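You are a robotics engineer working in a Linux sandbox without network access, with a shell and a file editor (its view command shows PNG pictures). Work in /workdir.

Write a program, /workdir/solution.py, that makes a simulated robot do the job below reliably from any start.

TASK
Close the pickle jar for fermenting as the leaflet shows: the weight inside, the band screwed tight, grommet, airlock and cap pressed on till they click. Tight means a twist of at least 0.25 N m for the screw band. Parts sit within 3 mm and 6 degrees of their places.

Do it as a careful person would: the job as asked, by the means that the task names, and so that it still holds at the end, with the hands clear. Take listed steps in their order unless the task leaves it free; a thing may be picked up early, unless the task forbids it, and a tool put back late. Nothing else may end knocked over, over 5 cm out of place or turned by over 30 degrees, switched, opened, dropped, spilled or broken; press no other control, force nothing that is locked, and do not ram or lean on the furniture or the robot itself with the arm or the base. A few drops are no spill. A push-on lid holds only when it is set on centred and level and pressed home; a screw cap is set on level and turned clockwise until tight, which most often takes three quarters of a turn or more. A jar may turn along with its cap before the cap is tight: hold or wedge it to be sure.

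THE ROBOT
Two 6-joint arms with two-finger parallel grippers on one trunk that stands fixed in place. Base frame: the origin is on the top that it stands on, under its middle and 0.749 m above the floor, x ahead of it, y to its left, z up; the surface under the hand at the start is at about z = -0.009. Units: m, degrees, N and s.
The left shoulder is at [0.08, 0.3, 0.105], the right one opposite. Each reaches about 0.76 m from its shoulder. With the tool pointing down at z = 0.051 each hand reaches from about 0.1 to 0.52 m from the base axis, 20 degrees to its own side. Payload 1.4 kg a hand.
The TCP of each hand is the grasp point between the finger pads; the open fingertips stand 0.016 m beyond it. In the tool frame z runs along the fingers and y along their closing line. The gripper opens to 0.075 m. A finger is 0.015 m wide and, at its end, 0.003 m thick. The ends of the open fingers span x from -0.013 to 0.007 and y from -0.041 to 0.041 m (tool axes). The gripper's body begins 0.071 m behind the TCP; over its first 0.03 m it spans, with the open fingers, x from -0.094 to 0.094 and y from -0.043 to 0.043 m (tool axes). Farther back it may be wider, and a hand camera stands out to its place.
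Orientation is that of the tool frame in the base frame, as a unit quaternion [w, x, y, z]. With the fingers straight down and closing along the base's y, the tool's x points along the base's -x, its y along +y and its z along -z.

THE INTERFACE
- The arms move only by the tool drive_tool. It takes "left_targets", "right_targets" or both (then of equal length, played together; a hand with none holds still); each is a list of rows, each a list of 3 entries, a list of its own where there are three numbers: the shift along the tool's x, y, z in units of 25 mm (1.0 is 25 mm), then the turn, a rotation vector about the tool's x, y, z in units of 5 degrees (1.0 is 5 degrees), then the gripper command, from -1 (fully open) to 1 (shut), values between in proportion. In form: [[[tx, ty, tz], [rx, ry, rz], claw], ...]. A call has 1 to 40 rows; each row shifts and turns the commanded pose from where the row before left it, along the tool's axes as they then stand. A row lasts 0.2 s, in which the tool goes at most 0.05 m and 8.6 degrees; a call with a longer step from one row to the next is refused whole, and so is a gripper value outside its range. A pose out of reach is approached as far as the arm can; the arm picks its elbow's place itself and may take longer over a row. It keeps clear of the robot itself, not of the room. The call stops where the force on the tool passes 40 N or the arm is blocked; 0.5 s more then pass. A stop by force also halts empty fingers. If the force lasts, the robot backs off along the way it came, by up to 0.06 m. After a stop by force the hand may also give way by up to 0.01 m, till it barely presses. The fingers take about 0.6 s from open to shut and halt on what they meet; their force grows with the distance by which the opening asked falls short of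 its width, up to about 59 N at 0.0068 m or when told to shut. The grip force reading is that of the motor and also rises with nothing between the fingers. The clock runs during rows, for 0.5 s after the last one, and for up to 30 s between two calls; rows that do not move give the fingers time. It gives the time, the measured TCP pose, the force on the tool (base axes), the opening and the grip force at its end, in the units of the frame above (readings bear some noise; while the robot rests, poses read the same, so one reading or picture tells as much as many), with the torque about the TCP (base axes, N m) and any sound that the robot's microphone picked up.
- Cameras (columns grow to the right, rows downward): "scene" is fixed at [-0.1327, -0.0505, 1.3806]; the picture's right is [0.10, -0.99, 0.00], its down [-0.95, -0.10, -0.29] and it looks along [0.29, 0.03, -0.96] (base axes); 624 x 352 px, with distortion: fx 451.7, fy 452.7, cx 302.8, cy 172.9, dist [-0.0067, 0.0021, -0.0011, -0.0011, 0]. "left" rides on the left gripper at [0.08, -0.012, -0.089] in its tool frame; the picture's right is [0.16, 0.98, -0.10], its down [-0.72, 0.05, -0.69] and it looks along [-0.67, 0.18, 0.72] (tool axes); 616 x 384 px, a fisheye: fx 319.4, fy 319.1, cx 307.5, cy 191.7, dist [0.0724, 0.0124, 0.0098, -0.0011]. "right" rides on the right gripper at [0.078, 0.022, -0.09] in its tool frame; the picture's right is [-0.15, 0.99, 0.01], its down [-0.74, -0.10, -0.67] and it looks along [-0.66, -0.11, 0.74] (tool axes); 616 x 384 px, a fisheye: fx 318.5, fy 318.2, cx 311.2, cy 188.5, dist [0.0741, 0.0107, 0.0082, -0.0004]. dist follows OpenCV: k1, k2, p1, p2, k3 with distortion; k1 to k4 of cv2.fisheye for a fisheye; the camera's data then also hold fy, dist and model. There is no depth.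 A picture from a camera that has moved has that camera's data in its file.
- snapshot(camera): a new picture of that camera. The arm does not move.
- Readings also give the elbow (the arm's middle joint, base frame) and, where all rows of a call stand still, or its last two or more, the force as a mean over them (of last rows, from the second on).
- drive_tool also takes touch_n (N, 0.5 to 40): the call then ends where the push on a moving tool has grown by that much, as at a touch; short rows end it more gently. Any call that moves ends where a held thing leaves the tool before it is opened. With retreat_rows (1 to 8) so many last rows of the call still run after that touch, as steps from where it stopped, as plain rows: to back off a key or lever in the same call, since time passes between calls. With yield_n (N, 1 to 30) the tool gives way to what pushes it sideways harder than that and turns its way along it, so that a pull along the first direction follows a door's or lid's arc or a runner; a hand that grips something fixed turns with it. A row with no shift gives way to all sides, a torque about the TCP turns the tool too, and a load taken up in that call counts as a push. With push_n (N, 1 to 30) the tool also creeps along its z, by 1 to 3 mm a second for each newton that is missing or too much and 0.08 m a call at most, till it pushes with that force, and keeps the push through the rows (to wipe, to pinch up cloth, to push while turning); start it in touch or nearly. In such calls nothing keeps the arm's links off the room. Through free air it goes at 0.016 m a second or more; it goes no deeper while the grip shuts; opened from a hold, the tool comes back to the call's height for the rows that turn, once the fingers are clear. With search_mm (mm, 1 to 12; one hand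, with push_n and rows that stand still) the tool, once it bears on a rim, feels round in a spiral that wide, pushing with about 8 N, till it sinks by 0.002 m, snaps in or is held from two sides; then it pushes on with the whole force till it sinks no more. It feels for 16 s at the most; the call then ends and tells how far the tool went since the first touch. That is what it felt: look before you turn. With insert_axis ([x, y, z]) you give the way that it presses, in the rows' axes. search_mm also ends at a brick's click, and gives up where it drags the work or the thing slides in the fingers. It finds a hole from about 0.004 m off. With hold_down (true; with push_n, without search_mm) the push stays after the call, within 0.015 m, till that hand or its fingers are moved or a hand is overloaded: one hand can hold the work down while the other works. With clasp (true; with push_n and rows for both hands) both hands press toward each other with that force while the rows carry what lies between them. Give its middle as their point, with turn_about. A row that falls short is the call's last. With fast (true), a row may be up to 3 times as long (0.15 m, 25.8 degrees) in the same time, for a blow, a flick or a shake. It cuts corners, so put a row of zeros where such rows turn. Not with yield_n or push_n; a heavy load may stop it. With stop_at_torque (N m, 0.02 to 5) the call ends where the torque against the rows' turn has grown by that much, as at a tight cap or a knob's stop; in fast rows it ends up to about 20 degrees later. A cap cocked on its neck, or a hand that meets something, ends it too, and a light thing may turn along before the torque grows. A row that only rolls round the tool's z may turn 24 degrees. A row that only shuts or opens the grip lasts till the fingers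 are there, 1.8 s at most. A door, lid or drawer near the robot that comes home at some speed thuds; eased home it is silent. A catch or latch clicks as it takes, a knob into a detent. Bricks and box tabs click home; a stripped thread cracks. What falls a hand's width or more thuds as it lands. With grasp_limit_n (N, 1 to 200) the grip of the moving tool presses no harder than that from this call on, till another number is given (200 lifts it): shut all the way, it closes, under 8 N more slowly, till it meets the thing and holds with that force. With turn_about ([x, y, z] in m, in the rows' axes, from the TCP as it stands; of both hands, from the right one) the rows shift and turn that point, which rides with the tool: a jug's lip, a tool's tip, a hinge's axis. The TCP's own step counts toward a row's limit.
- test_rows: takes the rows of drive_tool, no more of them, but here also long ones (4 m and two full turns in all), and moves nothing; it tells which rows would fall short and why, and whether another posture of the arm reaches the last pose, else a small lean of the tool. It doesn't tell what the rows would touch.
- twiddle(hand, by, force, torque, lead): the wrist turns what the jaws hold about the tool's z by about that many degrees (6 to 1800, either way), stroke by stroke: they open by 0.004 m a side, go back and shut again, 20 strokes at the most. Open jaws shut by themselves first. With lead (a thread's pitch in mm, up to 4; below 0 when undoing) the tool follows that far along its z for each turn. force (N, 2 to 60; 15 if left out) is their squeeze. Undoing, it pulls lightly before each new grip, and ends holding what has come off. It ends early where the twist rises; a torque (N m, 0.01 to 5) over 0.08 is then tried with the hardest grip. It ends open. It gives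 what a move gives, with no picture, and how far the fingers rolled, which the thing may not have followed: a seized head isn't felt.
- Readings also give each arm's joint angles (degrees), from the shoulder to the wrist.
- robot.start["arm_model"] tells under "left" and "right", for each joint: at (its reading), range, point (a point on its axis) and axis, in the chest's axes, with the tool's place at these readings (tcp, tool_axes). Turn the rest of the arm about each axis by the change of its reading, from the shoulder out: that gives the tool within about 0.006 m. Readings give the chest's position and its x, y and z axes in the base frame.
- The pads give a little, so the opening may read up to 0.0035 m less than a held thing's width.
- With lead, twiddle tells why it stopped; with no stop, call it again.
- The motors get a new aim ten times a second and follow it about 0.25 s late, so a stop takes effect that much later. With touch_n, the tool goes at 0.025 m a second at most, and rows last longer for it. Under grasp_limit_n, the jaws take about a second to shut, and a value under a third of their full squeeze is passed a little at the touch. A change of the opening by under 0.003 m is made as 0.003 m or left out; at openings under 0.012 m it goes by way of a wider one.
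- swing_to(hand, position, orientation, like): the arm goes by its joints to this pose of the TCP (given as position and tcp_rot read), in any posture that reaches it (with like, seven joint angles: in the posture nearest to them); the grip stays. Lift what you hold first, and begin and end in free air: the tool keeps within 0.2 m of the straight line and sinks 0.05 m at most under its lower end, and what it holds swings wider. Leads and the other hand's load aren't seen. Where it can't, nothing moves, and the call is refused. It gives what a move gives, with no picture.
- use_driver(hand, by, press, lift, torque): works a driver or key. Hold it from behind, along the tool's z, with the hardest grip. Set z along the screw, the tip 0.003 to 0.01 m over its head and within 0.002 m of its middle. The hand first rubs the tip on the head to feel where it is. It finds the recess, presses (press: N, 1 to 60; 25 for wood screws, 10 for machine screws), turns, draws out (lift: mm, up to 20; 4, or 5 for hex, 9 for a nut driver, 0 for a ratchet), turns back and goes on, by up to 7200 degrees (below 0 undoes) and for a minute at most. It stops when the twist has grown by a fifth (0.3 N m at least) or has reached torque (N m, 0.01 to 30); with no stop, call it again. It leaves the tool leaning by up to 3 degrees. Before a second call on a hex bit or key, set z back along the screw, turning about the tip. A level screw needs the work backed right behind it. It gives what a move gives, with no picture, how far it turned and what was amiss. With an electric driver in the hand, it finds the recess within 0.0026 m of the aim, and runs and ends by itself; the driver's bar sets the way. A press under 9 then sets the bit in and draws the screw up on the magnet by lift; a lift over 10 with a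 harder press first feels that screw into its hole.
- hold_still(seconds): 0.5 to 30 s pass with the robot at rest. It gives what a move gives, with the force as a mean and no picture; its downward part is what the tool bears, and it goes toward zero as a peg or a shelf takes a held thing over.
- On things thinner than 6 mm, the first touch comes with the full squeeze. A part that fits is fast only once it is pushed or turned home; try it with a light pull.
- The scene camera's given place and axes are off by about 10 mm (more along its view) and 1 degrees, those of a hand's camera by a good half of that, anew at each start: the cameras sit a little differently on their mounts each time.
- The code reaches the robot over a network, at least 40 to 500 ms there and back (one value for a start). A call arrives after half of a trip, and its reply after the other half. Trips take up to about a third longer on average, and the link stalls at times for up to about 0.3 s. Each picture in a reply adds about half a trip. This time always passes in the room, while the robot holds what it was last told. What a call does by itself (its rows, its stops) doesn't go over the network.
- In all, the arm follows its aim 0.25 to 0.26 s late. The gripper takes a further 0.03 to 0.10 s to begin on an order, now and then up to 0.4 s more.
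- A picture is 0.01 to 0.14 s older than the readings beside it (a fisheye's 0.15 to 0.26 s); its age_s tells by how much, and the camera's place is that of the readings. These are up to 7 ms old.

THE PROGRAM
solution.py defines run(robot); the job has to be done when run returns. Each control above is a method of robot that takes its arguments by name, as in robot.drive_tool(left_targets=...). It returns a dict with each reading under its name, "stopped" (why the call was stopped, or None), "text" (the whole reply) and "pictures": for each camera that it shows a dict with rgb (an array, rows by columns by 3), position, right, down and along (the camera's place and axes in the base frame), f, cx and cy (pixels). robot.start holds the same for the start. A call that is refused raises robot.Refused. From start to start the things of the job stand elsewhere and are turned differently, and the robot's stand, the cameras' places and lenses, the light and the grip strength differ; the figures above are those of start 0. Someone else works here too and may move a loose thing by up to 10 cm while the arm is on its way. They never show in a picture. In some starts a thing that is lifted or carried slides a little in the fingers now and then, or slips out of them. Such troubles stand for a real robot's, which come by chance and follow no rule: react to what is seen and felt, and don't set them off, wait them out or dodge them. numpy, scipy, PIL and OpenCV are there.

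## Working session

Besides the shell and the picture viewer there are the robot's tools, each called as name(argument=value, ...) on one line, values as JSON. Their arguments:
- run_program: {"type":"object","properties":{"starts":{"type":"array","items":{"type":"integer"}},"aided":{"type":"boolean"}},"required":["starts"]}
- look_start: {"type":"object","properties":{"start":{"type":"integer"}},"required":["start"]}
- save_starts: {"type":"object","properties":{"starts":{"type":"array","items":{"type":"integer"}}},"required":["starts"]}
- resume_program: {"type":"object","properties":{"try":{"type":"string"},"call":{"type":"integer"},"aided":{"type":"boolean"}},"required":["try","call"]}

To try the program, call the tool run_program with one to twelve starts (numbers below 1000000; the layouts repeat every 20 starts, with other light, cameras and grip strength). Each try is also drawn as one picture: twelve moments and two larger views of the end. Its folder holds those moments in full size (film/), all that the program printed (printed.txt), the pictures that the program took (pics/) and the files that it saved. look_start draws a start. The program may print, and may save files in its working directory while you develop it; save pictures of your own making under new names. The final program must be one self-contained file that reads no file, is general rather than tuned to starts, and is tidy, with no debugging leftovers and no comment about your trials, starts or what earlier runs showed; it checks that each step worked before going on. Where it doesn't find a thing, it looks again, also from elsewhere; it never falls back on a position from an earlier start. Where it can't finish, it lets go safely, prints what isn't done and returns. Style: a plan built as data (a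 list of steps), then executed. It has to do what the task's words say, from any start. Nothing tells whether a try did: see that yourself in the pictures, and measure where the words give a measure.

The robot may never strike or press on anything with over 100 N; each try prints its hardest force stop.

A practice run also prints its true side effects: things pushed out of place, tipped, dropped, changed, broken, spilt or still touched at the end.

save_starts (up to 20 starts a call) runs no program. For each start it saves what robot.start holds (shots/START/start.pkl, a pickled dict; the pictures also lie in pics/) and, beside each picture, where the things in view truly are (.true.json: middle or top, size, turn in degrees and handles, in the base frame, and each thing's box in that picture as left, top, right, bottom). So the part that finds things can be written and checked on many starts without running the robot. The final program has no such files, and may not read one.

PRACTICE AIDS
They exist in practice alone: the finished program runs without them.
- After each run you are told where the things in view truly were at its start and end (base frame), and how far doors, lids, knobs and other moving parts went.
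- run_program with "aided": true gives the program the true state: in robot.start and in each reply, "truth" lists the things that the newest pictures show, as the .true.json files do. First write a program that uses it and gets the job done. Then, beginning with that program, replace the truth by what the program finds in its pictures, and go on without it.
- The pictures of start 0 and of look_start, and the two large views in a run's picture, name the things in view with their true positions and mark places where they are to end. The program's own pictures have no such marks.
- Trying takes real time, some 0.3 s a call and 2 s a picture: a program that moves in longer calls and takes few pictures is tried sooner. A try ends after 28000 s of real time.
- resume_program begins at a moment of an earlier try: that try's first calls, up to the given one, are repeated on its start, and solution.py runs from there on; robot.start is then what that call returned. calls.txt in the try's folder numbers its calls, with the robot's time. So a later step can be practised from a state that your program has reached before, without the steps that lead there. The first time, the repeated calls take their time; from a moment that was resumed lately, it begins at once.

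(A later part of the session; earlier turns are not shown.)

```bash
cd /workdir; cat src/s7_hands.py
```

```text
# ---------------------------------------------------------------- taking and setting down

LIGHT_GRIP, FIRM_GRIP = 8, 50  # newtons
TIPPED = 7 * DEG  # a part that seems to lean less than this stands level
STEEP = 42 * DEG  # the greatest pitch of the hand at which it can press a part down


def crowding(room):
    """The cost of leaving little room round the hand."""
    return np.where(room < 1.5 * MM, np.inf, 300 * np.maximum(0, 0.012 - room))


class Handler(Workcell):
    """Picks parts up however they lie, and sets them down."""

    def __init__(self, robot):
        super().__init__(robot)
        self.failed_grips = []

    @contextmanager
    def trying(self, tool):
        """Remembers a grip if what is done with it fails, so that another one is tried next."""
        self.failed_grips.append(tool)
        yield
        self.failed_grips.pop()

    def pitch_costs(self, arm, part, foot):
        """Pitches of the hand from a part's axis, and their costs, if its foot has to be held at a given place.

        With no such place, they tell how hard it will be to stand the part upright.
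        """
        if foot is None:
            pitches = np.arange(-130, 170, 5) * DEG
            return pitches, 5 * abs(pitches - 10 * DEG) + 25 * np.clip(abs(pitches) - 50 * DEG, 0, 20 * DEG)
        pitches = np.arange(10, 68 if part is AIRLOCK else 40, 2) * DEG
        axes = hand_axes(arm.bearing_to(foot), pitches)
        pitches = pitches[arm.slack(Pose(foot + part.grip.height * UP - apply(axes, PINCH), axes)) > 6 * DEG]
        return pitches, 8 * pitches

    def choose_grip(self, arm, part, foot, near=0.0):
        """The cost of the best grip on a part, and its tool pose. near is the cost of moving the joints."""
        pose, grip = self.world.poses[part], part.grip
        pitches, costs = self.pitch_costs(arm, part, foot)
        if not len(pitches):
            return np.inf, None
        axes = frame(pose.axis) @ hand_axes(*grid(YAWS, pitches).T)
        pinch, slant = pose.at(grip.height), np.minimum(abs(axes[:, 2, 1]) * grip.opening / 2, 3 * MM)
        lowest = pose.to_world(part.shape.hull)[:, 2].min() + 2 * MM + PINCH_HEIGHT + slant
        tools = Pose(pinch - apply(axes, PINCH + arm.sign * grip.offset * LEFT), axes)
        tools = tools.shifted(along(np.maximum(0, lowest - pinch[2]), UP))
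        costs = np.where(tools.axis[:, 2] < -0.6, np.tile(costs, len(YAWS)), np.inf)
        for failed in self.failed_grips:
            costs += 3 * (norm(tools.place - failed.place) < 0.03) * (abs(axes[..., 1] @ failed.axes[:, 1]) > 0.92)
        ignore = [part, JAR] if self.world.on_jar(pinch) else [part]

        def rate(poses, joints):
            backed = arm.model.joints(poses.shifted(-0.025 * poses.axis))
            room = np.minimum(*(self.room(arm, each, grip.opening, ignore, low=True, alone=True)
                                for each in (joints, backed)))
            return crowding(room) + near * abs(joints - arm.joints).sum(1)

        index, cost = self.best_posture(arm, tools, costs, rate)
        return cost + 4 * abs(norm((pose.place - arm.model.linkage.base) * FLAT) - 0.3), tools[index]

    def examine(self, arm, part):
        """Looks at a part from close by and notes how it lies. Tells whether it stands level on the ground."""
        world, view = self.world, self.look(arm)
        known = world.poses.pop(part)
        guesses = world.ways_to_rest(part, known.at(part.shape.middle)) + [known]
        pose = world.right_way_round([view], part, world.match([view], part, guesses, 0.014, 0.7), known.axis)
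        if pose.support < 2 * part.proof:
            pose = best_of([pose, world.search([view], part)])
        if not world.note(part, pose):
            raise Setback(f'the {part.name} is not where it was')
        middle = pose.at(part.shape.middle)
        level = world.ways_to_rest(part, middle * FLAT)[0]
        if angle_between(pose.axis, UP) > TIPPED or abs(level.place - pose.place)[2] > 6 * MM:
            return False
        world.poses[part] = Pose(middle - part.shape.middle * UP, np.eye(3), doubt=depth_doubt(view, part.shape, middle))
        self.weigh_height(part, level.place[2], 1.5 * MM)
        return True

    def weigh_height(self, part, height, doubt):
        """Corrects where a picture showed a part to be by what else is known of the height of its foot."""
        pose = self.world.poses[part]
        pose.place = blend([(pose.place, pose.doubt), (pose.place * FLAT + height * UP, scatter(UP, doubt, 0.1))])

    def grasp(self, part, foot=None):
        """Grips a part so that its foot can be held at a given place. Returns the arm, or None if neither can."""
        for _ in range(4):
            offers = {arm: self.choose_grip(arm, part, foot) for arm in self.arms}
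            arm = min(offers, key=lambda each: offers[each][0])
            cost, planned = offers[arm]
            if cost > (100 if foot is None else 16):
                return None
            self.make_way(arm, arm.model.joints(planned))
            arm.opening = part.grip.opening
            with self.trying(planned):
                self.travel(arm, arm.model.joints(arm.within_reach(planned.shifted(-0.045 * planned.axis))))
            level = self.examine(arm, part)
            cost, tool = self.choose_grip(arm, part, foot, near=2)
            change = tool.seen_from(planned)
            if np.isfinite(cost) and norm(change.place) < 0.02 and norm(turn_vector(change.axes)) < 20 * DEG:
                with self.trying(tool):
                    self.close_on(arm, part, tool, level)
                return arm
        raise Setback(f'the pictures do not agree on how the {part.name} lies')

    def close_on(self, arm, part, tool, level):
        """Brings the open fingers from close by to a tool pose, and shuts them on the part."""
        grip = part.grip
        arm.settle(tool.shifted(-0.008 * tool.axis), 1.5 * MM)
        if level and part not in (JAR, WEIGHT, AIRLOCK):
            tool = self.feel_ground(arm, part, tool)
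        for _ in range(3):
            arm.settle(tool, MM, pace=4 * MM)
            arm.set_fingers(0.0, LIGHT_GRIP)
            if arm.height_over(tool) < 1.5 * MM:
                break
            arm.set_fingers(grip.opening)
        hold = self.world.poses[part].seen_from(arm.tool)
        arm.set_fingers(0.0, grip.force)
        if not 0.5 * grip.width < arm.width < grip.width + 0.01:
            raise Setback(f'the fingers did not close on the {part.name}')
        del self.world.poses[part]
        centring = (arm.sign * grip.offset - hold.at(grip.tip)[1]) * LEFT
        arm.load, arm.hold = part, Pose(hold.place + centring, frame(hold.axis))

    def take(self, part, foot=None):
        """The same, and lifts the part."""
        arm = self.grasp(part, foot)
        if arm:
            tool = arm.tool
            with self.trying(tool):
                arm.move(tool.shifted(0.014 * UP), pace=5 * MM)
                arm.move(tool.shifted(0.03 * UP))
            self.check_hold(arm, self.look(arm), lengthwise=0.5 * MM, across=3 * MM)
        return arm

    def feel_ground(self, arm, part, tool):
        """Touches the ground beside a part with the open fingers, and corrects the part's place and the grip by that."""
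        pose = self.world.poses[part]
        error, before = arm.lower(tool.shifted(-part.grip.tip * UP), 4, 5 * MM), pose.place
        if error > max(5 * MM, part.grip.tip):
            raise Setback(f'the fingers did not come down beside the {part.name}')
        if abs(error) < 5 * MM:
            self.weigh_height(part, before[2] + error, 0.2 * MM)
        return tool.shifted(pose.place - before)

    def check_hold(self, arm, view, lengthwise=1.5 * MM, across=0.6 * MM):
        """Sees how the part sits between the fingers, given how sure its place along and across its axis is."""
        part, tool, held = arm.load, arm.tool, arm.held
        if arm.width < 0.8 * part.grip.width:
            return
        swings = turn(grid(spread(12, 12) if part.grip.offset else [0], spread(40, 4), [0]) * DEG)
        guesses = [held] + [tool.carrying(arm.hold.turned(each, PINCH)) for each in swings]
        tip = part.grip.tip
        seen = sight(view, part.shape, guesses, 7 * MM, part.grip.play, tip)
        if seen.support > part.proof:
            slide, doubt, prior = seen.at(tip) - held.at(tip), seen.doubt[:3, :3], scatter(held.axis, lengthwise, across)
            if slide @ np.linalg.solve(doubt + prior, slide) > 5:
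                prior += scatter(tool.axes[:, 1], 0.0, 4 * MM)
            arm.hold = seen.shifted(blend([(np.zeros(3), doubt), (-slide, prior)])).seen_from(tool)

    def let_go(self, arm, target, pushing=False):
        """Opens the fingers, unless pushing only after easing off, and lifts the hand. Notes where the part was left."""
        part, rest = arm.load, target.shifted(arm.height_over(target) * UP) if pushing else arm.ease_off(target)
        self.world.poses[part], arm.load = arm.held, None
        arm.set_fingers(part.grip.width + 0.009)
        arm.move(rest.shifted(0.016 * UP), pace=6 * MM)
        arm.move(rest.shifted(0.016 * UP - 0.03 * rest.axis))

    def holding_at(self, arm, pose):
        """The tool pose, facing away from the arm's base, that holds its load at a pose."""
        tool = Pose(pose.place, frame(pose.axis)).carrying(upright(np.zeros(3)).seen_from(arm.hold))
        yaw = arm.bearing_to(pose.place) + np.pi / 2 - bearing(tool.axes[:, 1])
        return tool.turned(about(pose.axis, yaw), pose.place)

    def spot_costs(self, part, spots, arms):
        """How bad places are for standing a part: crowded, on the board's edge, near the mast or out of best reach."""
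        world = self.world
        spots = spots * FLAT + along(world.ground(spots), UP)
        room = world.room(spots[..., None, :] + along([0.04, 0.11], UP), np.array([0, 0.04]), [part], low=True)
        reach = np.max([abs(norm(spots - arm.model.linkage.base) - 0.37) for arm in arms], 0)
        return (reach + 0.8 * np.maximum(0, part.shape.radius + 0.065 - room) + (room < part.shape.radius + 0.022)
                + (abs(world.beyond_board(spots)) < part.shape.radius + 8 * MM) + np.maximum(0, 0.25 - spots[..., 0]))

    def free_spots(self, part, arms, count):
        chart = Chart(0.01, np.array([[0.21, -0.3], [0.45, 0.31]]))
        return [spot + self.world.ground(spot) * UP
                for spot, _ in chart.peaks(-self.spot_costs(part, chart.points, arms), count, 0.035)]

    def regrip_cost(self, part, pose):
        """How hard it would be to stand a part up that is left at a pose."""
        self.world.poses[part] = pose
        costs = [self.choose_grip(arm.unloaded(), part, None)[0] for arm in self.arms]
        del self.world.poses[part]
        return min(30, *costs)

    def way_down(self, arm, spot, drop, lying):
        """The cost of the best way to leave the held part at a spot, letting it fall by drop, and its tool pose."""
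        part, outward = arm.load, heading(arm.bearing_to(spot))
        level, yaws = self.holding_at(arm, upright(spot)), about(UP, YAWS[::4 if lying else 2])
        if lying:
            onward = [self.regrip_cost(part, self.world.resting(part.shape, spot, axis)) for axis in yaws @ outward]
            costs = {side * (90 * DEG + miss): np.roll(onward, len(yaws) // 2 * (side < 0)) + 10 * abs(miss)
                     for side in (1, -1) for miss in spread(20, 10) * DEG}
        else:
            costs = {tilt: np.full(len(yaws), 14 * abs(tilt) / part.shape.toppling)
                     for tilt in spread(0.75 * part.shape.toppling, 5 * DEG)}
        tools = []
        for tipping in about(np.cross(UP, outward), list(costs)):
            rest = self.world.resting(part.shape, spot, tipping @ UP)
            tools.append(level.turned(tipping, spot).shifted(rest.place - spot + drop * UP).turned(yaws, spot))
        tools = Pose(np.vstack([tool.place for tool in tools]), np.vstack([tool.axes for tool in tools]))

        def rate(_, joints):
            return crowding(self.room(arm, joints, part.grip.opening, low=True, alone=True))

        index, cost = self.best_posture(arm, tools, np.concatenate(list(costs.values())), rate)
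        return cost, tools[index]

    def set_down(self, arm, spot=None):
        """Stands the held part on a free spot as nearly upright as the hand can hold it, or else lays it down."""
        part = arm.load
        spots = self.free_spots(part, [arm], 2) + self.free_spots(part, self.arms, 2) if spot is None else [spot]
        lyings = {AIRLOCK: [True], GROMMET: [False, True], FLOAT: [False, True]}.get(part, [False])
        for drop, lying in product([0] if part is JAR else [0, 0.02, 0.045, 0.07], lyings):
            cost, target = min((self.way_down(arm, each, drop, lying) for each in spots), key=lambda way: way[0])
            if np.isfinite(cost):
                self.travel(arm, arm.model.joints(arm.within_reach(target.shifted(0.025 * UP))))
                arm.settle(target.shifted(8 * MM * UP), 2 * MM)
                arm.lower(target, 10 if part is JAR else 3, 6 * MM)
                return self.let_go(arm, target)
        raise Setback(f'there is no way to set the {part.name} down')

    def leave(self, arm):
        """Lowers the held part on to whatever is under it, and lets go."""
        target = arm.tool.shifted((self.world.table - arm.held.place[2]) * UP)
        arm.lower(target, 6, 6 * MM)
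        self.let_go(arm, target)

    def rearrange(self, part):
        """Moves a part that cannot be gripped well as it lies, or else a neighbour that is in the way."""
        poses = self.world.poses
        gaps = {each: norm((pose.place - poses[part].place) * FLAT) for each, pose in poses.items()
                if each is part or each not in (AIRLOCK, JAR)}
        for each in sorted(gaps, key=gaps.get):
            arm = gaps[each] < 0.11 and self.take(each)
            if arm:
                return self.set_down(arm)
        del poses[part]
        raise Setback(f'there is no way to grip the {part.name}')

    def fetch(self, part, foot):
        """Gets a part into a hand, in a grip in which its foot can be brought to a place. Returns the arm."""
        for arm in self.arms:
            tool = arm.load is part and self.holding_at(arm, upright(foot))
            if tool and arm.slack(tool) > 2 * DEG and angle_between(tool.axis, -UP) < STEEP:
                return arm
            if arm.load:
                self.set_down(arm)
        if part not in self.world.poses:
            self.find(part)
        for _ in range(4):
            arm = self.take(part, foot)
            if arm:
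                return arm
            self.rearrange(part)
        raise Setback(f'there is no good grip on the {part.name}')
```

```bash
cd /workdir; cat src/s8_job.py
```

```text
# ---------------------------------------------------------------- the skills of the job

THREAD_LEAD = 3.8 * MM / (2 * np.pi)
TIGHT = 0.33  # newton metres: the twist that is asked for, and a margin for the wrist's friction
PRESS = 30  # newtons


class Job(Handler):
    """The steps of closing the jar. Each one ends by checking its result, and raises a Setback if that is wrong."""

    def station_cost(self, spot):
        """How awkward the rest of the job is if the jar stands at a spot."""
        poses = self.world.poses
        jar, poses[JAR] = poses[JAR], upright(spot)
        grips = [min(12, *(self.choose_grip(arm, step.part, spot + step.clearance * UP)[0] for arm in self.arms))
                 for step in PLAN if step.part in poses and step.part is not JAR]
        poses[JAR] = jar
        return sum(grips) + 40 * self.spot_costs(JAR, spot, self.arms)

    def station_jar(self, _=None, leeway=1.6):
        """Sees to it that the jar stands level and clear of other things, where both arms can work on it."""
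        if JAR not in self.world.poses:
            self.find(JAR)
        jar = self.world.poses[JAR]
        spots = self.free_spots(JAR, self.arms, 6)
        here, *there = (self.station_cost(spot) for spot in [jar.place] + spots)
        if here > min(there) + leeway or angle_between(jar.axis, UP) > TIPPED:
            spot = spots[np.argmin(there)]
            arm = self.fetch(JAR, spot + 0.03 * UP)
            self.set_down(arm, spot)
            if not self.examine(arm, JAR):
                raise Setback('the jar does not stand level')
        self.place_jar(self.world.poses[JAR].at(JAR.shape.middle))

    def place_jar(self, point):
        """Notes that the jar stands on the ground under a point."""
        self.world.poses[JAR] = upright(point * FLAT + self.world.ground(point) * UP)

    def sight_seat(self, arm, reach):
        """Where a hand's own camera shows the jar's top to be, as measured from the held part, and how sure that is."""
        shape, view = self.world.seat_shape(), self.look(arm)
        self.check_hold(arm, view)
        view = view.without(arm.held.to_world(arm.load.shape.hull))
        seat = sight(view, shape, [self.world.poses[JAR]], reach, 0.3 * DEG, shape.height)
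        if seat.support < self.world.seat_proof():
            del self.world.poses[JAR]
            raise Setback('the jar is not where it was')
        return [(seat.at(shape.height), seat.doubt[:3, :3] + depth_doubt(view, arm.load.shape, arm.held.place))]

    def sight_gap(self, arm):
        """The same from the other hand's camera, which sees how far the part is from the first one."""
        part, shape, jar = arm.load, self.world.seat_shape(), self.world.poses[JAR]
        view, hand, held = self.look(self.other(arm)), hand_bodies(arm.tool, arm.width), arm.held
        seat = sight(view.without(*hand, held.to_world(part.shape.hull)), shape, [jar], 8 * MM, 0.3 * DEG, shape.height)
        view.eye = view.eye + jar.at(shape.height) - seat.at(shape.height)
        slides = along(spread(7, 1.5) * MM, unit(held.place - arm.model.camera_on(arm.tool).place))
        guesses = [held] + [held.shifted(slide) for slide in slides]
        seen = sight(view.without(*hand), part.shape, guesses, 3 * MM, 2 * part.grip.play, 0.0)
        if seat.support < self.world.seat_proof() or seen.support < 0.8 * part.proof:
            return []
        return [(jar.at(shape.height) + held.place - seen.place, (seat.doubt + seen.doubt)[:3, :3])]

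    def over_seat(self, arm, height):
        return self.holding_at(arm, upright(self.world.poses[JAR].at(arm.load.seat + height)))

    def present(self, step):
        """Fetches a step's part and holds it level and centred just over its seat. Returns the arm."""
        part, world = step.part, self.world
        if JAR not in world.poses:
            self.station_jar(leeway=8)
        arm = self.fetch(part, world.poses[JAR].at(step.clearance))
        self.travel(arm, arm.model.joints(arm.within_reach(self.over_seat(arm, step.entry + 0.025))))
        self.place_jar(blend(self.sight_seat(arm, 0.015)))
        top = world.poses[JAR].at(world.seat_shape().height)
        sightings = [(top, scatter(UP, 1.5 * MM, 3 * MM))]
        arm.move(self.over_seat(arm, step.entry + 0.014))
        watched = self.watch(self.other(arm), world.poses[JAR].at(part.seat + step.entry), beside=arm)
        for _ in range(3):
            arm.settle(self.over_seat(arm, step.entry + 8 * MM), MM)
            sightings += self.sight_seat(arm, 7 * MM) + (self.sight_gap(arm) if watched else [])
            self.place_jar(blend(sightings))
            if norm((arm.held.place - world.poses[JAR].place) * FLAT) < 1.5 * MM:
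                break
        arm.hold = arm.held.shifted((top - blend(sightings)) * UP).seen_from(arm.tool)
        return arm

    def views_of_top(self, part):
        """Yields a view of a part's seat from each hand, with the jar's pose as that view shows it."""
        jar, height = self.world.poses[JAR], part.seat + part.shape.height
        whole = self.world.seat_shape(*[part] * (part is not FLOAT))
        for arm in sorted(self.arms, key=lambda each: norm(each.tool.place - jar.at(height))):
            if self.watch(arm, jar.at(height)):
                view = self.look(arm)
                yield view, sight(view, whole, [jar], 0.014, 0.3 * DEG, height)

    def inspect(self, part):
        """Tells by both hands' cameras whether a part sits in its place on the jar, and notes where it is."""
        world, jar = self.world, self.world.poses[JAR]
        layer, below = stack([part]), world.seat_shape()
        layer, below = (Turned(layer.sections + below.sections, shape.rims, shape.walls) for shape in (layer, below))
        middle, gaps, tilts = part.seat + part.shape.middle, [], []
        for view, whole in self.views_of_top(part):
            guesses = [whole.turned(swing(UP, axis), whole.at(middle)) for axis in inclined((0, 7, 14), 45)]
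            seen = sight(view, layer, guesses, 5 * MM, 3 * DEG, middle)
            seat = fit([view], below, upright(seen.at(middle) - middle * UP), 2 * MM, 0.4 * DEG, pivot=middle)
            if seen.support > 0.7 * part.proof and part.likeness([view], seen.shifted(part.seat * seen.axis)) > 0.1:
                gaps.append((seen.at(middle) - seat.at(middle), (seen.doubt + seat.doubt)[:3, :3]))
                tilts.append((np.cross(UP, seen.axis), seen.doubt[3:, 3:]))
        if not gaps:
            return False
        seated = upright(jar.at(part.seat))
        world.poses[part] = seated.turned(turn(blend(tilts)), jar.at(middle)).shifted(blend(gaps))
        return norm(blend(gaps)) < 3 * MM and norm(blend(tilts)) < 5 * DEG

    def glimpse(self, part):
        """Tells whether a part shows through the mouth of what it was dropped into, without standing out of it."""
        shares = [[part.likeness([view], jar.shifted((part.seat + rise) * UP)) for rise in (0, 0.02)]
                  for view, jar in self.views_of_top(part)]
        inside, above = np.max(shares + [[0, 0]], 0)
        return inside > 0.04 and above < 0.35

    def accept(self, part):
        self.world.poses.pop(part, None)
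        self.world.fitted.append(part)

    def check_level(self, arm):
        """Makes sure that what the held part bears on has not tipped it in the fingers."""
        self.check_hold(arm, self.look(arm))
        if angle_between(arm.held.axis, UP) > 12 * DEG:
            raise Setback(f'the {arm.load.name} has tipped in the fingers')

    def seek(self, arm, step, doubtful=False):
        """Lowers the held part into its seat; where it bears on the rim, tries the next likeliest place.

        If doubtful, only a rim that was felt counts, and not its expected height. Returns the pose that was aimed for.
        """
        centred, rim = self.over_seat(arm, step.release), step.entry - step.release
        offsets, snaps = grid(spread(6, 0.3), spread(3, 0.3), [0]) * MM, self.link.snaps
        odds = np.exp(-norm(offsets / [1.5 * MM, 0.7 * MM, 1]))
        offsets, heights, tried = offsets @ about(UP, -arm.bearing_to(centred.place)), [], []

        def tap(offset):
            target, clear = centred.shifted(offset), max([rim, *heights]) + 3 * MM
            if heights:
                arm.move(arm.tool.shifted((clear - arm.height_over(target)) * UP))
            arm.settle(target.shifted(clear * UP), 0.5 * MM)
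            heights.append(arm.lower(target, 5, MM))
            tried.append((arm.tool.place - centred.place) * FLAT)

        for _ in range(8 if doubtful else 14):
            tap(offsets[odds.argmax()])
            odds *= 1 - 0.95 * np.exp(-(norm(offsets - tried[-1]) / (1.1 * MM)) ** 4)
            sunk = max([-np.inf if doubtful else rim, *heights]) - 2.5 * MM
            if self.link.snaps == snaps and heights[-1] >= sunk > min(heights):
                tap(tried[np.argmin(heights)])
            if self.link.snaps > snaps or heights[-1] < sunk:
                if self.link.snaps == snaps:
                    self.check_level(arm)
                return centred.shifted(tried[-1])
        if doubtful:
            return self.seek(arm, step)
        raise Setback(f'the {step.part.name} does not go in')

    def lay_in(self, step):
        part, world = step.part, self.world
        if not (part in world.poses and world.on_jar(world.poses[part].place) and self.inspect(part)):
            arm = self.present(step)
            self.let_go(arm, self.seek(arm, step))
            if not self.inspect(part):
                raise Setback(f'the {part.name} does not sit in its place')
        self.accept(part)

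    def drop_in(self, step):
        part, world = step.part, self.world
        if not (part in world.poses and world.on_jar(world.poses[part].place) and self.glimpse(part)):
            arm = self.present(step)
            self.let_go(arm, self.seek(arm, step))
            if not self.glimpse(part):
                raise Setback(f'the {part.name} has not dropped into its place')
        self.accept(part)

    def press_in(self, step):
        """Presses a part on till it clicks, and again while that has shaken one of the push fits loose."""
        if step.part not in self.world.fitted:
            self.snap_on(step)
        for _ in range(3):
            if self.link.snaps - self.link.pops < step.clicks:
                self.press_again(step.part)
        if self.link.snaps - self.link.pops < step.clicks:
            raise Setback('a push fit has come loose')

    def snap_on(self, step):
        part, arm = step.part, self.present(step)
        snaps = self.link.snaps
        for doubtful in (False, True):
            target = self.seek(arm, step, doubtful)
            if self.link.snaps > snaps or angle_between(target.axis, -UP) > STEEP:
                break
            arm.set_fingers(0.0, FIRM_GRIP)
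            if self.link.snaps == snaps:
                arm.lower(target, PRESS, 0.016)
            if self.link.snaps > snaps:
                break
            arm.ease_off(target)
            self.check_level(arm)
        self.let_go(arm, target, pushing=part is not GROMMET)
        if self.link.snaps == snaps and part is not AIRLOCK:
            self.push_home(arm, part, target)
        if self.link.snaps == snaps:
            raise Setback(f'the {part.name} did not click')
        self.accept(part)

    def push_home(self, arm, part, target):
        """Presses with the fingertips on the top of a part that was let go at a pose."""
        top = target.shifted(self.world.poses[part].at(part.shape.height) - target.to_world(FINGERTIP))
        arm.move(top.shifted(0.016 * UP))
        arm.set_fingers(0.45 * part.grip.width)
        arm.settle(top.shifted(8 * MM * UP), MM)
        arm.lower(top, PRESS, 0.018)
        arm.move(arm.ease_off(top).shifted(0.025 * UP))

    def press_again(self, part):
        """Grips the topmost part where it sits, and presses it down with all that is under it."""
        world = self.world
        world.fitted.remove(part)
        world.poses[part] = upright(world.poses[JAR].at(part.seat))
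        try:
            arm = self.grasp(part, world.poses[part].place)
            if arm:
                target = arm.tool
                arm.set_fingers(0.0, FIRM_GRIP)
                arm.lower(target, PRESS, 0.016)
                self.let_go(arm, target, pushing=part is not GROMMET)
        finally:
            self.accept(part)

    def screw_on(self, step):
        arm = self.present(step)
        grip = self.seek(arm, step)
        self.park(self.other(arm))
        self.twist(arm, grip, -20 * DEG, 6)
        tight, strokes = False, 0
        while not tight and strokes < 14:
            grip, sweep = self.regrip_band(arm, grip, -1)
            strokes += 1
            if self.twist(arm, grip, sweep + 10 * DEG, 22, stop_at_torque=TIGHT) or arm.moment[2] > 0.7 * TIGHT:
                self.twist(arm, arm.ease_off(self.as_turned(arm, grip)), -10 * DEG, 27)
                tight = arm.moment[2] > TIGHT
        self.let_go(arm, self.as_turned(arm, grip))
        self.place_jar(self.world.poses[BAND].place)
        if tight and self.inspect(BAND):
            return self.accept(BAND)
        self.park(self.other(arm))
        self.travel(arm, arm.model.joints(arm.within_reach(grip.shifted(0.03 * UP))))
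        for _ in range(min(strokes, 7) + 1):
            grip, sweep = self.regrip_band(arm, grip, 1)
            self.twist(arm, grip, sweep, 27 if tight else 8)
            tight = False
        self.let_go(arm, self.as_turned(arm, grip))
        raise Setback('the band did not screw down tight and level')

    def as_turned(self, arm, grip):
        """A grip on the band, turned about the band's axis as far as the hand has got."""
        angle = bearing(arm.tool.axes[:, 1]) - bearing(grip.axes[:, 1])
        return grip.turned(about(UP, angle), grip.to_world(PINCH))

    def regrip_band(self, arm, grip, sense):
        """Takes the band anew, for as long a turn as the arm can make in a sense. Returns that grip and turn."""
        if arm.load:
            arm.ease_off(self.as_turned(arm, grip))
            self.world.poses[BAND], arm.load = upright(arm.held.place), None
        arm.set_fingers(FULL_OPENING)
        view, felt = self.look(arm), self.world.poses[BAND]
        seen = sight(view, BAND.shape, [felt], 6 * MM, 2 * DEG, BAND.grip.height)
        if seen.support < BAND.proof:
            raise Setback('the band is not where it was')
        centre = blend([(seen.at(BAND.grip.height), seen.doubt[:3, :3]), (felt.at(BAND.grip.height), np.eye(3) * 2e-6)])
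        yaws = sense * spread(60, 5) * DEG
        axes = hand_axes(arm.bearing_to(centre) + yaws, angle_between(grip.axis, -UP))
        tools = Pose(centre - apply(axes, PINCH), axes)
        room = self.room(arm, arm.model.joints(tools), FULL_OPENING, [JAR, BAND])
        usable = (arm.slack(tools) > 4 * DEG) & (room > 5 * MM)
        stretch = max(np.split(np.arange(len(yaws)), np.flatnonzero(~usable)), key=len)[1:]
        if len(stretch) < 6:
            raise Setback('there is no room to turn the band')
        arm.settle(tools[stretch[0]], MM)
        arm.set_fingers(0.0, BAND.grip.force)
        del self.world.poses[BAND]
        arm.load, arm.hold = BAND, upright(centre - BAND.grip.height * UP).seen_from(tools[stretch[0]])
        return tools[stretch[0]], yaws[stretch[-1]] - yaws[stretch[0]]

    def twist(self, arm, grip, angle, push, **options):
        """Turns the held band, pressing the jar down so that it cannot turn along. Tells whether that was stopped."""
        depth, centre = 0.0, grip.to_world(PINCH)
        while arm.force[2] < push and depth < 0.03:
            depth += np.clip((push + 2 - arm.force[2]) / 3000, 1.5 * MM, 6 * MM)
            arm.move(grip.shifted(-depth * UP), push=min(push, 2000 * depth))
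        aims = [arm.command(grip.turned(about(UP, each), centre).shifted((THREAD_LEAD * each - depth) * UP), push)
                for each in stepped(0, angle, int(abs(angle) / (3 * DEG)) + 1)]
        return arm.drive(aims + aims[-1:] * 2, **options)

    def recover(self):
        """Draws both hands back from whatever they were doing, and notes where a lost part will have landed."""
        for arm in self.arms:
            part, arm.dropped = arm.dropped, None
            if part and self.world.on_jar(arm.held.place):
                self.world.poses[part] = upright(self.world.poses[JAR].at(part.seat + 4 * MM))
            with suppress(Setback):
                if not arm.load and arm.opening < arm.width - 2 * MM:
                    arm.set_fingers(arm.width + 0.012)
                if self.world and self.room(arm, arm.joints[None]) < 0.01:
                    arm.move(arm.tool.shifted(0.035 * UP))

    def withdraw(self):
        """Sets down whatever is still held, if need be right where it is, and takes both hands clear."""
        for put_away, arm in product((self.set_down, self.set_down, self.leave), self.arms):
            try:
                if arm.load:
                    put_away(arm)
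                self.park(arm)
            except Setback:
                self.recover()


# ---------------------------------------------------------------- the plan

@dataclass(frozen=True)
class Step:
    """entry and release are heights over the part's seat: where it clears what it goes into, and where it is let go.

    clicks is how many push fits have to be home at the end of the step.
    """
    words: str
    skill: object
    part: Part = None
    entry: float = 0.0
    release: float = 0.0
    clicks: int = 0

    @property
    def clearance(self):
        """How high over the jar's foot the hand must be able to hold the part's foot."""
        return self.part.seat + self.entry + 6 * MM


ATTEMPTS = 8
PLAN = [
    Step('look over the table', Job.survey),
    Step('stand the jar where both hands reach it', Job.station_jar, JAR),
    Step('lay the weight into the jar', Job.lay_in, WEIGHT, entry=0.026),
    Step('lay the sealing ring on the rim', Job.lay_in, RING, entry=0.005, release=0.001),
    Step('lay the lid on the ring', Job.lay_in, LID, entry=0.006, release=0.001),
    Step('screw the band tight', Job.screw_on, BAND, entry=0.018, release=0.007),
    Step('press the grommet into the lid', Job.press_in, GROMMET, entry=0.006, clicks=1),
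    Step('press the airlock into the grommet', Job.press_in, AIRLOCK, entry=0.013, clicks=2),
    Step('put the float into the airlock', Job.drop_in, FLOAT, entry=0.035, release=0.023),
    Step('press the cap on the airlock', Job.press_in, CAP, entry=0.009, clicks=3),
]


def carry_out(job, step):
    for _ in range(ATTEMPTS):
        try:
            step.skill(job, step)
            return True
        except (Setback, LookupError, ValueError) as setback:
            print(f'Setback: {setback}.')
            job.recover()
    return False


def run(robot):
    job, steps = Job(robot), list(PLAN)
    while steps and carry_out(job, steps[0]):
        steps.pop(0)
    job.withdraw()
    print('Not done: ' + '; '.join(step.words for step in steps) if steps else 'The jar is closed.')
```

```bash
cd /workdir/dev; cat debug.py; cat common.py; cat t9.py; cat e.py; cat inject.py; ls
```

```text
# ================= development instrumentation
import pickle as _pk, traceback as _tb, time as _tm, sys as _sys
_N = {'jar': 'pickle jar'}
class _D: log = []; rec = []; truth = {}; n = 0; crops = []; depth = 0; job = None; t = 0; last = {}
def _L(*a): _D.log.append(f'{_D.n:4d} ' + ' ' * _D.depth + ' '.join(str(x) for x in a))
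def _f(v, k=1e3, d=1): return '(' + ' '.join(f'{x * k:.{d}f}' for x in np.ravel(v)) + ')'
def _rel(part):
    if part is None: return ""
    t, j = _D.truth.get(_N.get(part.name, part.name)), _D.truth.get('pickle jar')
    if not t or not j: return ''
    if part is JAR or norm(np.array(t['centre'][:2]) - j['centre'][:2]) > .04: return f"T{_f(t['centre'], d=0)} t{t['tilt']}"
    return f"T{_f(np.r_[np.array(t['centre'][:2]) - j['centre'][:2], t['centre'][2] - t['size'][2] / 2 - j['foot_top_z'][0] - part.seat], d=0)} t{t['tilt']}" + (f" y{t['yaw']:.0f}/{j['yaw']:.0f}" if part is BAND else '') + (f" JT{j['tilt']}" if j['tilt'] else '')
class _Robot:
    def __init__(self, r):
        self.r, self.start, self.Refused = r, r.start, r.Refused; self.keep('start', {}, r.start)
    def keep(self, name, kw, res):
        _D.truth.update({t['name']: t for t in res.get('truth', [])}); _D.t = res.get('time_s', _D.t); _D.last = res
        _D.rec.append((name, kw, {k: ({c: {a: b for a, b in p.items() if a != 'rgb'} for c, p in v.items()} if k == 'pictures' else v) for k, v in res.items() if k != 'text'}))
    def __getattr__(self, name):
        def call(**kw):
            _D.n += 1
            if _D.n > _MAXCALLS: raise KeyboardInterrupt('call budget')
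            try: res = getattr(self.r, name)(**kw)
            except self.Refused as e: _L('REFUSED', name, e); _D.rec.append((name, kw, str(e))); raise
            self.keep(name, kw, res)
            extra = {k: v for k, v in res.items() if not (k.startswith(('left_', 'right_', 'chest')) or 'allow' in k or 'so far' in k or k.startswith('stopped in') or k in ('text', 'truth', 'pictures', 'time_s', 'taken')) and v}
            if extra: _L('!', name, extra)
            return {k: v for k, v in res.items() if k != 'truth'}
        return call
def _crop(view, shape, pose, label, size=220):
    P = shape.edges(view, pose)[0]
    if not len(P): return
    U = view.project(P); u = (U.max(0) + U.min(0)) / 2; k = size / (np.ptp(U, axis=0).max() + 24)
    M = np.array([[-k, 0, size / 2 + k * u[0]], [0, -k, size / 2 + k * u[1]]])
    im = cv2.warpAffine(view.image, M, (size, size), flags=cv2.INTER_CUBIC)
    im = (255 * (im / max(np.percentile(im, 99.5), 1)).clip(0, 1) ** 0.7).astype(np.uint8)
    for p, c in zip(U @ M[:, :2].T + M[:, 2], sample(view.clear, U)):
        if c > .5: cv2.circle(im, tuple((p * 16).astype(int)), 6, (0, 0, 255), -1, cv2.LINE_AA, 4)
    for col, w in (((0, 0, 0), 3), ((0, 255, 0), 1)): cv2.putText(im, f'{_D.n} {label} {pose.support:.2f}', (2, 12), 0, .42, col, w)
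    _D.crops.append((_D.n, label, cv2.imencode('.jpg', im[..., ::-1])[1]))
def _safe(f, *a, **k):
    try: return f(*a, **k)
    except Exception as e: return f'DEBUG ERROR {e!r}'
def _wrap(owner, name, before=None, after=None):
    ns = globals()
    if not (name in ns if owner is None else hasattr(owner, name)): return
    f = ns[name] if owner is None else getattr(owner, name)
    def g(*a, **k):
        if before: _L(_safe(before, *a, **k))
        _D.depth += bool(before); caller = _sys._getframe(1).f_code.co_name
        try: r = f(*a, **k)
        finally: _D.depth -= bool(before)
        _D.caller = caller
        if after:
            m = _safe(after, r, *a, **k)
            if m: _L(m)
        return r
    if owner is None: ns[name] = g
    else: setattr(owner, name, g)
def _tilt(p): return f'{angle_between(p.axis, UP) / DEG:.1f}'
def _drive(r, a, aims, **k):
    part = a.load or getattr(_D, 'part', None); mine = ''
    w = _D.job.world
    if a.load and w and JAR in w.poses and a.load is not JAR and norm((a.held.place - w.poses[JAR].place) * FLAT) < .04:
        mine = f'me{_f(a.held.at(part.shape.middle) - w.poses[JAR].at(part.seat + part.shape.middle))} t{_tilt(a.held)}'
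    return f"{a.side[0]} n{len(aims)} {_f(a.tool.place, d=0)} e{_f(a.reading.place - a.aim.place)} F{_f(a.force, 1, 0)} Mz{a.moment[2]:.2f} w{a.width * 1e3:.1f} {mine} {_rel(part) if part else ''}"
_wrap(Arm, 'drive', None, _drive)
def _sight(r, view, shape, guesses, reach, tilt, pivot):
    side = [a.side[0] for a in _D.job.arms if a.model is view.source]
    _crop(view, shape, r, f'{_D.caller[:9]} {side[0] if side else "s"}')
    return f'sight {_D.caller} {side} r{shape.radius * 1e3:.0f} s{r.support:.2f} d{_f(r.at(pivot) - guesses[0].at(pivot))} ax{_f(r.axis[:2], 1 / DEG)} sd{_f(np.sqrt(np.diag(r.doubt)[:3]))}'
_wrap(None, 'sight', None, _sight)
def _match(r, w, views, part, *a):
    if len(views) == 1: _crop(views[0], w.shape(part), r, 'match')
_wrap(World, 'match', None, _match)
_wrap(World, 'note', None, lambda r, w, part, pose, *a: f'note {part.name} {r} s{pose.support:.2f} {_f(pose.at(part.shape.middle), d=0)} t{_tilt(pose)} {_rel(part)}')
_wrap(Job, 'choose_grip', None, lambda r, j, arm, part, *a, **k: _D.caller == 'grasp' and f'grip {arm.side} cost {r[0]:.1f} q{_f(arm.model.joints(r[1]), 1 / DEG, 0)} pitch {angle_between(r[1].axis, -j.world.poses[part].axis) / DEG:.0f}')
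for _n in ('sight_seat', 'sight_gap'): _wrap(Job, _n, None, lambda r, j, arm, *a: f'SEAT {arm.load.name} {"own" if a else "side"} ' + (f'mid{_f(arm.held.at(arm.load.shape.middle) - r[0][0] - (arm.load.seat + arm.load.shape.middle - j.world.seat_shape().height) * UP)}' if r else 'none') + f' t{_tilt(arm.held)} {_rel(arm.load)}')
_wrap(Job, 'check_hold', None, lambda r, j, arm, *a, **k: f'hold {arm.load.name} {_f(arm.hold.at(arm.load.grip.height) - PINCH)} ax{_f(arm.hold.axis[:2], 1 / DEG)}')
_wrap(Job, 'watch', None, lambda r, j, arm, point, **k: f'watch {arm.side} {r} q{_f(arm.joints, 1 / DEG, 0)} d{norm(arm.model.camera_on(arm.tool).place - point):.2f}')
_wrap(Arm, 'lower', lambda arm, t, *a, **k: f'lower {a}', lambda r, arm, *a, **k: f'LOWERED {r * 1e3:.1f} {_rel(arm.load)}')
_wrap(None, 'blend', None, lambda r, e: f'blend {_f(r)} of ' + ' '.join(_f(v) for v, _ in e) if _D.caller == 'inspect' and norm(e[0][0]) > 0 else None)
for _n in ('take', 'find', 'let_go', 'set_down', 'present', 'twist', 'recover', 'push_home', 'rearrange', 'press_again'): _wrap(Job, _n, lambda *a, _n=_n, **k: _n)
for _n in ('inspect', 'glimpse'): _wrap(Job, _n, lambda j, p: 'inspect', lambda r, j, p: f'INSPECT {p.name} {r} ' + (f'me{_f(j.world.poses[p].at(p.shape.middle) - j.world.poses[JAR].at(p.seat + p.shape.middle))} t{_tilt(j.world.poses[p])} ' if p in j.world.poses else '') + _rel(p))
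_wrap(Part, 'likeness', None, lambda r, p, v, pose: f'like {r:.2f}' if _D.caller in ('inspect', 'glimpse') else None)
_wrap(Job, 'present', None, lambda arm, j, s: f'PRESENTED {s.part.name} {arm.side[0]} p{angle_between(arm.tool.axis, -UP) / DEG:.0f} me{_f(arm.held.at(s.part.shape.middle) - j.world.poses[JAR].at(s.part.seat + s.part.shape.middle))} {_rel(s.part)}')
_wrap(Job, 'weigh_height', None, lambda r, j, p, h, d: f'weigh {h * 1e3:.1f} -> {_f(j.world.poses[p].place)}')
def _step(job, step): _D.job = job; _D.part = step.part; return f'=== {step.words} t={_D.t}'
_wrap(None, 'carry_out', _step)
_wrap(Job, 'survey', lambda j, s: setattr(_D, 'job', j) or 'survey')
def _P(p): return p and (p.place, p.axes)
def _look(r, j, arm=None):
    w = j.world
    _D.looks.append(dict(n=_D.n, side=arm.side if arm else 'scene', cam=(r.eye, r.axes), caller=_D.caller, truth=dict(_D.truth), pic=len(_D.looks) + 1,
        arms={a.side: dict(reading=_P(a.reading), width=a.width, load=a.load and a.load.name, hold=_P(a.hold), errors=a.model.errors, cast=a.model.cast, mount=_P(a.model.mount)) for a in j.arms},
        scene=(j.scene_camera.errors, j.scene_camera.cast),
        world=w and dict(board=_P(w.board), leaflet=_P(w.leaflet), poses={p.name: _P(x) for p, x in w.poses.items()}, fitted=[p.name for p in w.fitted])))
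_D.looks = []
_wrap(Job, 'look', None, _look)
_print, _run = print, run
def print(*a): _L('PRINT', *a); _print(_D.n, *a)
_MAXCALLS = 1100
def run(robot):
    t0 = _tm.process_time()
    try: _run(_Robot(robot))
    except BaseException: _L(_tb.format_exc()[-600:]); _print(_tb.format_exc()[-300:])
    finally:
        _L('END', f't={_D.t} cpu={_tm.process_time() - t0:.0f}', *[f'{p.name.split()[-1][:4]}:{_rel(p)[1:]}' for p in PARTS])
        open('log.txt', 'w').write('\n'.join(_D.log)); _pk.dump(_D.rec, open('rec.pkl', 'wb')); _pk.dump(_D.looks, open('looks.pkl', 'wb')); _pk.dump(_D.crops, open('crops.pkl', 'wb'))
import pickle,json,glob,sys,os,time
os.environ['OMP_NUM_THREADS']=os.environ['OPENBLAS_NUM_THREADS']='1'
for _f in sorted(glob.glob('/workdir/src/s[0-9]_*.py')): exec(compile(open(_f).read(),_f,'exec'))
from sheet import sheet
cv2.setNumThreads(1)
np.set_printoptions(linewidth=220,suppress=True,precision=2)
NAMES={'pickle jar':'jar','glass weight':'weight','sealing ring':'ring','vented lid':'lid','airlock float':'float','screw band':'band','grommet':'grommet','airlock':'airlock','airlock cap':'cap','pickling board':'board','pickling leaflet':'leaflet'}
def rd(r,h): return Pose(np.array(r[h+'_position']),Rotation.from_quat(np.roll(r[h+'_tcp_rot'],-1)).as_matrix())
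def survey_log(s): return pickle.load(open(glob.glob(f'/workdir/runs/01[01]_start{s}/log.pkl')[0],'rb'))
def crop(view, P, size=310, marks=True, pad=24):
    U = view.project(P); u = (U.max(0) + U.min(0)) / 2; k = size / (np.ptp(U, axis=0).max() + pad)
    M = np.array([[-k, 0, size / 2 + k * u[0]], [0, -k, size / 2 + k * u[1]]])
    im = cv2.warpAffine(view.image, M, (size, size), flags=cv2.INTER_CUBIC)
    im = (255 * (im / max(np.percentile(im, 99.5),1)).clip(0, 1) ** 0.7).astype(np.uint8)
    if marks:
        for p,c in zip(U @ M[:, :2].T + M[:, 2],sample(view.clear,U)): cv2.circle(im, tuple((p * 16).astype(int)), 8, (0, 0, 255) if c>.5 else (255,0,255), -1, cv2.LINE_AA, 4)
    return im
def overlay(view, P, im=None, col=(0,255,255)):
    im = view.image.clip(0,255).astype(np.uint8) if im is None else im
    for p in view.project(P):
        if abs(p).max()<2000: cv2.circle(im, tuple((p * 16).astype(int)), 10, col, -1, cv2.LINE_AA, 4)
    return im
def pmap(f,xs):
    import multiprocessing as mp
    with mp.get_context('fork').Pool(2) as p: return p.map(f,xs,1)
def load_survey(s):
    L=survey_log(s); st=L[0]; M={}
    for i,h in enumerate(('left','right')):
        K=Linkage(st['arm_model'][h],np.array(st['chest position']))
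        M[h]=ArmModel(K,rd(st,h),View(st['pictures'][h]),st[h+'_gripper_width'])
    M['scene']=FixedCamera()
    V=[View(L[3]['pictures']['scene'],M['scene'])]
    for e in L[4:]:
        h=e['cam']; V.append(M[h].view(e['pictures'][h],e['read'][h+'_gripper_width']))
    for e in L[1:3]:
        h=e['cam']; V.append(M[h].view(e['pictures'][h],e['read'][h+'_gripper_width']))
    for v,e in zip(V,L[3:]):
        v.arms=[x for h in('left','right') for x in M[h].bodies(M[h].linkage.joints(rd(e['read'],h).place,rd(e['read'],h).axes),e['read'][h+'_gripper_width'])[:2 if e['cam']==h else None]]
    T={}
    for e in L: T.update({NAMES[t['name']]:t for t in e['truth'] if t['name'] in NAMES})
    return M,V,T
def foot(t): return np.r_[t['centre'][:2],t['foot_top_z'][0]]
def calibrated(s):
    M,V,T=load_survey(s); E,b=pickle.load(open('/workdir/dev/cal.pkl','rb'))[s]; b=Pose(*b)
    for h in M: M[h].errors=E[h]
    for v in V: v.place()
    tb=T['board']; G=b.carrying(Pose(np.zeros(3),np.eye(3)).seen_from(Pose(foot(tb)+.015*UP,about(UP,tb['yaw']*DEG))))
    return M,V,T,b,G
def run_views(path,s):
    M,V,T,b,G=calibrated(s); out=[]
    for e in pickle.load(open(f'/workdir/runs/{path}_start{s}/log.pkl','rb')):
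        T=dict(T); T.update({NAMES[t['name']]:t for t in e.get('truth',[]) if t['name'] in NAMES})
        h=e.get('cam')
        if h in('left','right') and e['read']:
            v=M[h].view(e['pictures'][h],e['read'][h+'_gripper_width']); v.tag=e['tag']; v.T=T; v.side=h; v.w=e['read'][h+'_gripper_width']; out.append(v)
    return M,out,b,G
class Fake:
    class Refused(Exception): pass
BY={p.name:p for p in PARTS}; BY['pickle jar']=JAR
def _p(x): return x and Pose(*x)
def rundir(run,s): return f'/workdir/runs/{run:03d}_start{s}'
class Replay:
    def __init__(self,run,s=None):
        self.dir=rundir(run,s) if s is not None else run; self.rec=pickle.load(open(self.dir+'/rec.pkl','rb')); self.looks=pickle.load(open(self.dir+'/looks.pkl','rb'))
        self.files=sorted((f for f in glob.glob(self.dir+'/pics/*.png') if not f.split('/')[-1].startswith('000_')),key=lambda f:int(f.split('/')[-1].split('_')[0]))
        r=Fake(); r.start=self.rec[0][2]
        for c,p in r.start['pictures'].items(): p['rgb']=cv2.imread(f'{self.dir}/pics/000_{c}.png')[...,::-1]
        self.job=Job(r); self.name=self.dir.split('/')[-1].replace('_start',':')
    def at(self,n):
        L=n if isinstance(n,dict) else next(l for l in self.looks if l['n']==n); J=self.job
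        for a in J.arms:
            d=L['arms'][a.side]; a.reading=_p(d['reading']); a.width=a.opening=d['width']; a.load=BY.get(d['load']); a.hold=_p(d['hold']); a.model.errors=d['errors']; a.model.cast=d['cast']
        J.scene_camera.errors,J.scene_camera.cast=L['scene']
        w=L['world']
        if w:
            W=J.world=World.__new__(World); W.board=_p(w['board']); W.fixtures=[(a.model.stand.to_world(a.model.linkage.base), FOOT_PLATE) for a in J.arms]+list(MAST); W.leaflet=_p(w['leaflet']); W.table=W.board.place[2]-BOARD_SIZE[2]; W.poses={BY[k]:_p(v) for k,v in w['poses'].items()}; W.fitted=[BY[k] for k in w['fitted']]
        pic=dict(self.rec[L['n']][2]['pictures'][L['side']]); f=self.files[L['pic']-1]; assert L['side'] in f; pic['rgb']=cv2.imread(f)[...,::-1]
        arm={a.side:a for a in J.arms}.get(L['side'])
        v=arm.model.view(pic,arm.width) if arm else View(pic,J.scene_camera)
        v.arms=[b for e in J.arms for b in e.model.bodies(e.joints,e.width)[:2 if e is arm else None]]
        v.arm=arm; v.T={NAMES.get(k,k):t for k,t in L['truth'].items()}; v.L=L
        return v
def rundirs(*runs): return [d for r in runs for d in sorted(glob.glob(f'/workdir/runs/{r:03d}_start*')) if os.path.exists(d+'/looks.pkl')]
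exec(open('common.py').read())
r,s,lo,hi,nm=sys.argv[1].split(':'); R=Replay(int(r),s); p=[p for p in PARTS if p.name.split()[-1]==nm][0]
V=[R.at(l) for l in R.looks if int(lo)<=l['n']<=int(hi)]; W=R.job.world; T=V[-1].T; c=np.array(eval(sys.argv[2]))*MM
print(T[nm]['centre'],{k.name:(x.place*1e3).round() for k,x in W.poses.items()})
m=W.match
def match(v,part,g,*a):
    q=m(v,part,g,*a); print((g[0].at(p.shape.middle)*1e3).round(),(q.at(p.shape.middle)*1e3).round(),round(q.support,2)); global VV; VV=v; return q
W.match=match; W.search(V,p); q=match(VV,p,W.ways_to_rest(p,c),.012); g=W.ways_to_rest(p,c)[0]
I=[]
for v in VV:
    if v.sees(g.to_world(p.shape.core)).mean()>.3:
        print(v.L['n'],v.L['side'],round(v.pixel_size(c)*1e3,2),round(p.likeness([v],g),2),np.median(sample(v.tones,v.project(g.to_world(p.shape.core)))-v.source.cast,0)); I.append(crop(v,p.shape.edges(v,q)[0],200,pad=40))
sheet(I,'/workdir/v/a.png',7)
from ed import *
sub(7,"if angle_between(pose.axis, UP) > 5 * DEG or","if angle_between(pose.axis, UP) > TIPPED or")
sub(8,"angle_between(jar.axis, UP) > 5 * DEG","angle_between(jar.axis, UP) > TIPPED")
sub(7,"STEEP = 42","TIPPED = 7 * DEG  # a part that seems to lean less than this stands level\nSTEEP = 42")
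between(6,"    def survey(self, _):",None,'''    def tour(self, arm):
        """Views of the table from an empty hand, from somewhat different places each time."""
        views, veer = [], (0, 8, -7, 4)[self.tours[arm] % 4] * DEG * np.eye(6)[0]
        self.tours[arm] += 1
        arm.opening = 0.0
        for posture in SURVEY:
            with suppress(Setback):
                self.travel(arm, arm.posture(posture) + veer)
                views.append(self.look(arm))
        self.park(arm)
        return views

    def survey(self, _):
        """Looks over the table from many places, calibrates the arms and finds the parts."""
        self.world = None
        for arm in self.arms:
            arm.opening = 0.0
            arm.follow(arm.path([arm.joints, arm.raised(arm.joints, 0.2, 1), arm.raised(arm.joints, 0.27, 0.22),
                                 arm.posture(PARKED)]))
        views = [self.look()] + [view for arm in self.arms for view in self.tour(arm)]
        world = World(views, self.arms)
        if sum(world.note(part, world.search(views, part)) for part in PARTS) < len(PARTS) - 2:
            raise Setback('too few of the parts were seen')
        self.world = world

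    def find(self, part):
        """Looks for a part, first from where the cameras are and then from elsewhere."""
        self.world.poses.pop(part, None)
        views = [self.look(arm) for arm in (None, *self.arms)]
        for arm in self.arms:
            if self.world.note(part, self.world.search(views, part), 1.5):
                return
            views += [] if arm.load else self.tour(arm)
        if not self.world.note(part, self.world.search(views, part)):
            raise Setback(f'the {part.name} is nowhere to be seen')
''')
sub(6,"        self.berth = 0.025","        self.tours = dict.fromkeys(self.arms, 0)\n        self.berth = 0.025")
sub(7,"    def rearrange(self",'''    def leave(self, arm):
        """Lowers the held part on to whatever is under it, and lets go."""
        target = arm.tool.shifted((self.world.table - arm.held.place[2]) * UP)
        arm.lower(target, 6, 6 * MM)
        self.let_go(arm, target)

    def rearrange(self''')
between(8,"    def withdraw","            except Setback:\n                self.recover()",'''    def withdraw(self):
        """Sets down whatever is still held, if need be right where it is, and takes both hands clear."""
        for put_away, arm in product((self.set_down, self.set_down, self.leave), self.arms):
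            try:
                if arm.load:
                    put_away(arm)
                self.park(arm)
''')
sub('/workdir/dev/debug.py',"if a.load and w and JAR","if a.load and w and JAR")

_LAY = {0: [0.297, 0.159, 0.44, 0.055], 1: [0.296, 0.099, 0.36, -0.094], 2: [0.35, 0.045, 0.458, -0.111], 3: [0.212, 0.128, 0.29, -0.267], 4: [0.153, 0.052, 0.293, -0.198], 5: [0.339, 0.068, 0.407, -0.167], 6: [0.4, 0.05, 0.287, -0.151], 7: [0.394, 0.193, 0.372, -0.123], 8: [0.3, -0.174, 0.42, -0.111], 9: [0.172, 0.171, 0.392, -0.267], 10: [0.229, 0.039, 0.281, -0.202], 11: [0.226, -0.187, 0.357, -0.069], 12: [0.293, -0.085, 0.455, -0.13], 13: [0.285, 0.157, 0.391, -0.01], 14: [0.28, 0.072, 0.419, -0.194], 15: [0.268, -0.153, 0.3, -0.313], 16: [0.388, 0.034, 0.431, -0.222], 17: [0.286, -0.033, 0.409, -0.261], 18: [0.446, 0.125, 0.356, -0.172], 19: [0.193, -0.049, 0.274, -0.167]}
_MAXCALLS = 1500
_WHAT = {1: (CAP, FLOAT), 8: (LID, GROMMET), 14: (RING, AIRLOCK), 15: (BAND, WEIGHT), 18: (CAP, GROMMET), 19: (LID, FLOAT), 17: (BAND, AIRLOCK), 12: (RING, WEIGHT)}
def _mess(job, step):
    sig = _D.truth['pickle jar']['centre'][:2] + _D.truth['airlock cap']['centre'][:2]
    if not hasattr(_D, 'todo'): _D.todo = list(_WHAT.get(min(_LAY, key=lambda k: norm(np.array(_LAY[k]) - sig)), ()))
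    while _D.todo:
        part = _D.part = _D.todo.pop()
        pitches = np.arange(-60, 60, 5) * DEG
        job.pitch_costs = lambda *a: (pitches, 10 * abs(pitches + 50 * DEG))
        try: arm = job.take(part)
        finally: del job.pitch_costs
        if arm:
            arm.hold = arm.hold.turned(about(LEFT, np.pi), arm.hold.at(part.shape.middle))
            job.set_down(arm)
            del job.world.poses[part]
            job.park(arm); job.look(); print('MESSED', part.name, _rel(part))
            job.find(part)
PLAN.insert(1, Step('mess', _mess))
base0.py
cache
cal.pkl
cal.py
cam.py
col.pkl
common.py
cr.py
debug.py
e.py
e1.py
e2.py
e3.py
e4.py
e5.py
e6.py
e7.py
e8.py
e9.py
ed.py
fing.pkl
fing2.pkl
fit0.py
fits.pkl
inject.py
kin.py
lg.py
lg.sh
mkres.py
mv.py
pic.py
poses.pkl
q.py
sheet.py
shp.py
t4.py
t5.py
t6.py
t7.py
t8.py
t9.py
t_aa.py
t_aa2.py
t_body.py
t_c2.py
t_cal.py
t_cal2.py
t_cam.py
t_col.py
t_det.py
t_err.py
t_err2.py
t_fing.py
t_fing2.py
t_fing3.py
t_fit.py
t_g.py
t_ins.py
t_ins0.py
t_leaf.py
t_lim.py
t_link.py
t_low.py
t_meet.py
t_mount.py
t_off.py
t_plan.py
t_pose.py
t_pres.py
t_reach.py
t_rz.py
t_s.py
t_shape.py
t_slip.py
t_stiff.py
t_tone.py
t_twin.py
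t_watch.py
t_x.py
t_zoom.py
tarm.py
tr.py
worlds.pkl
```

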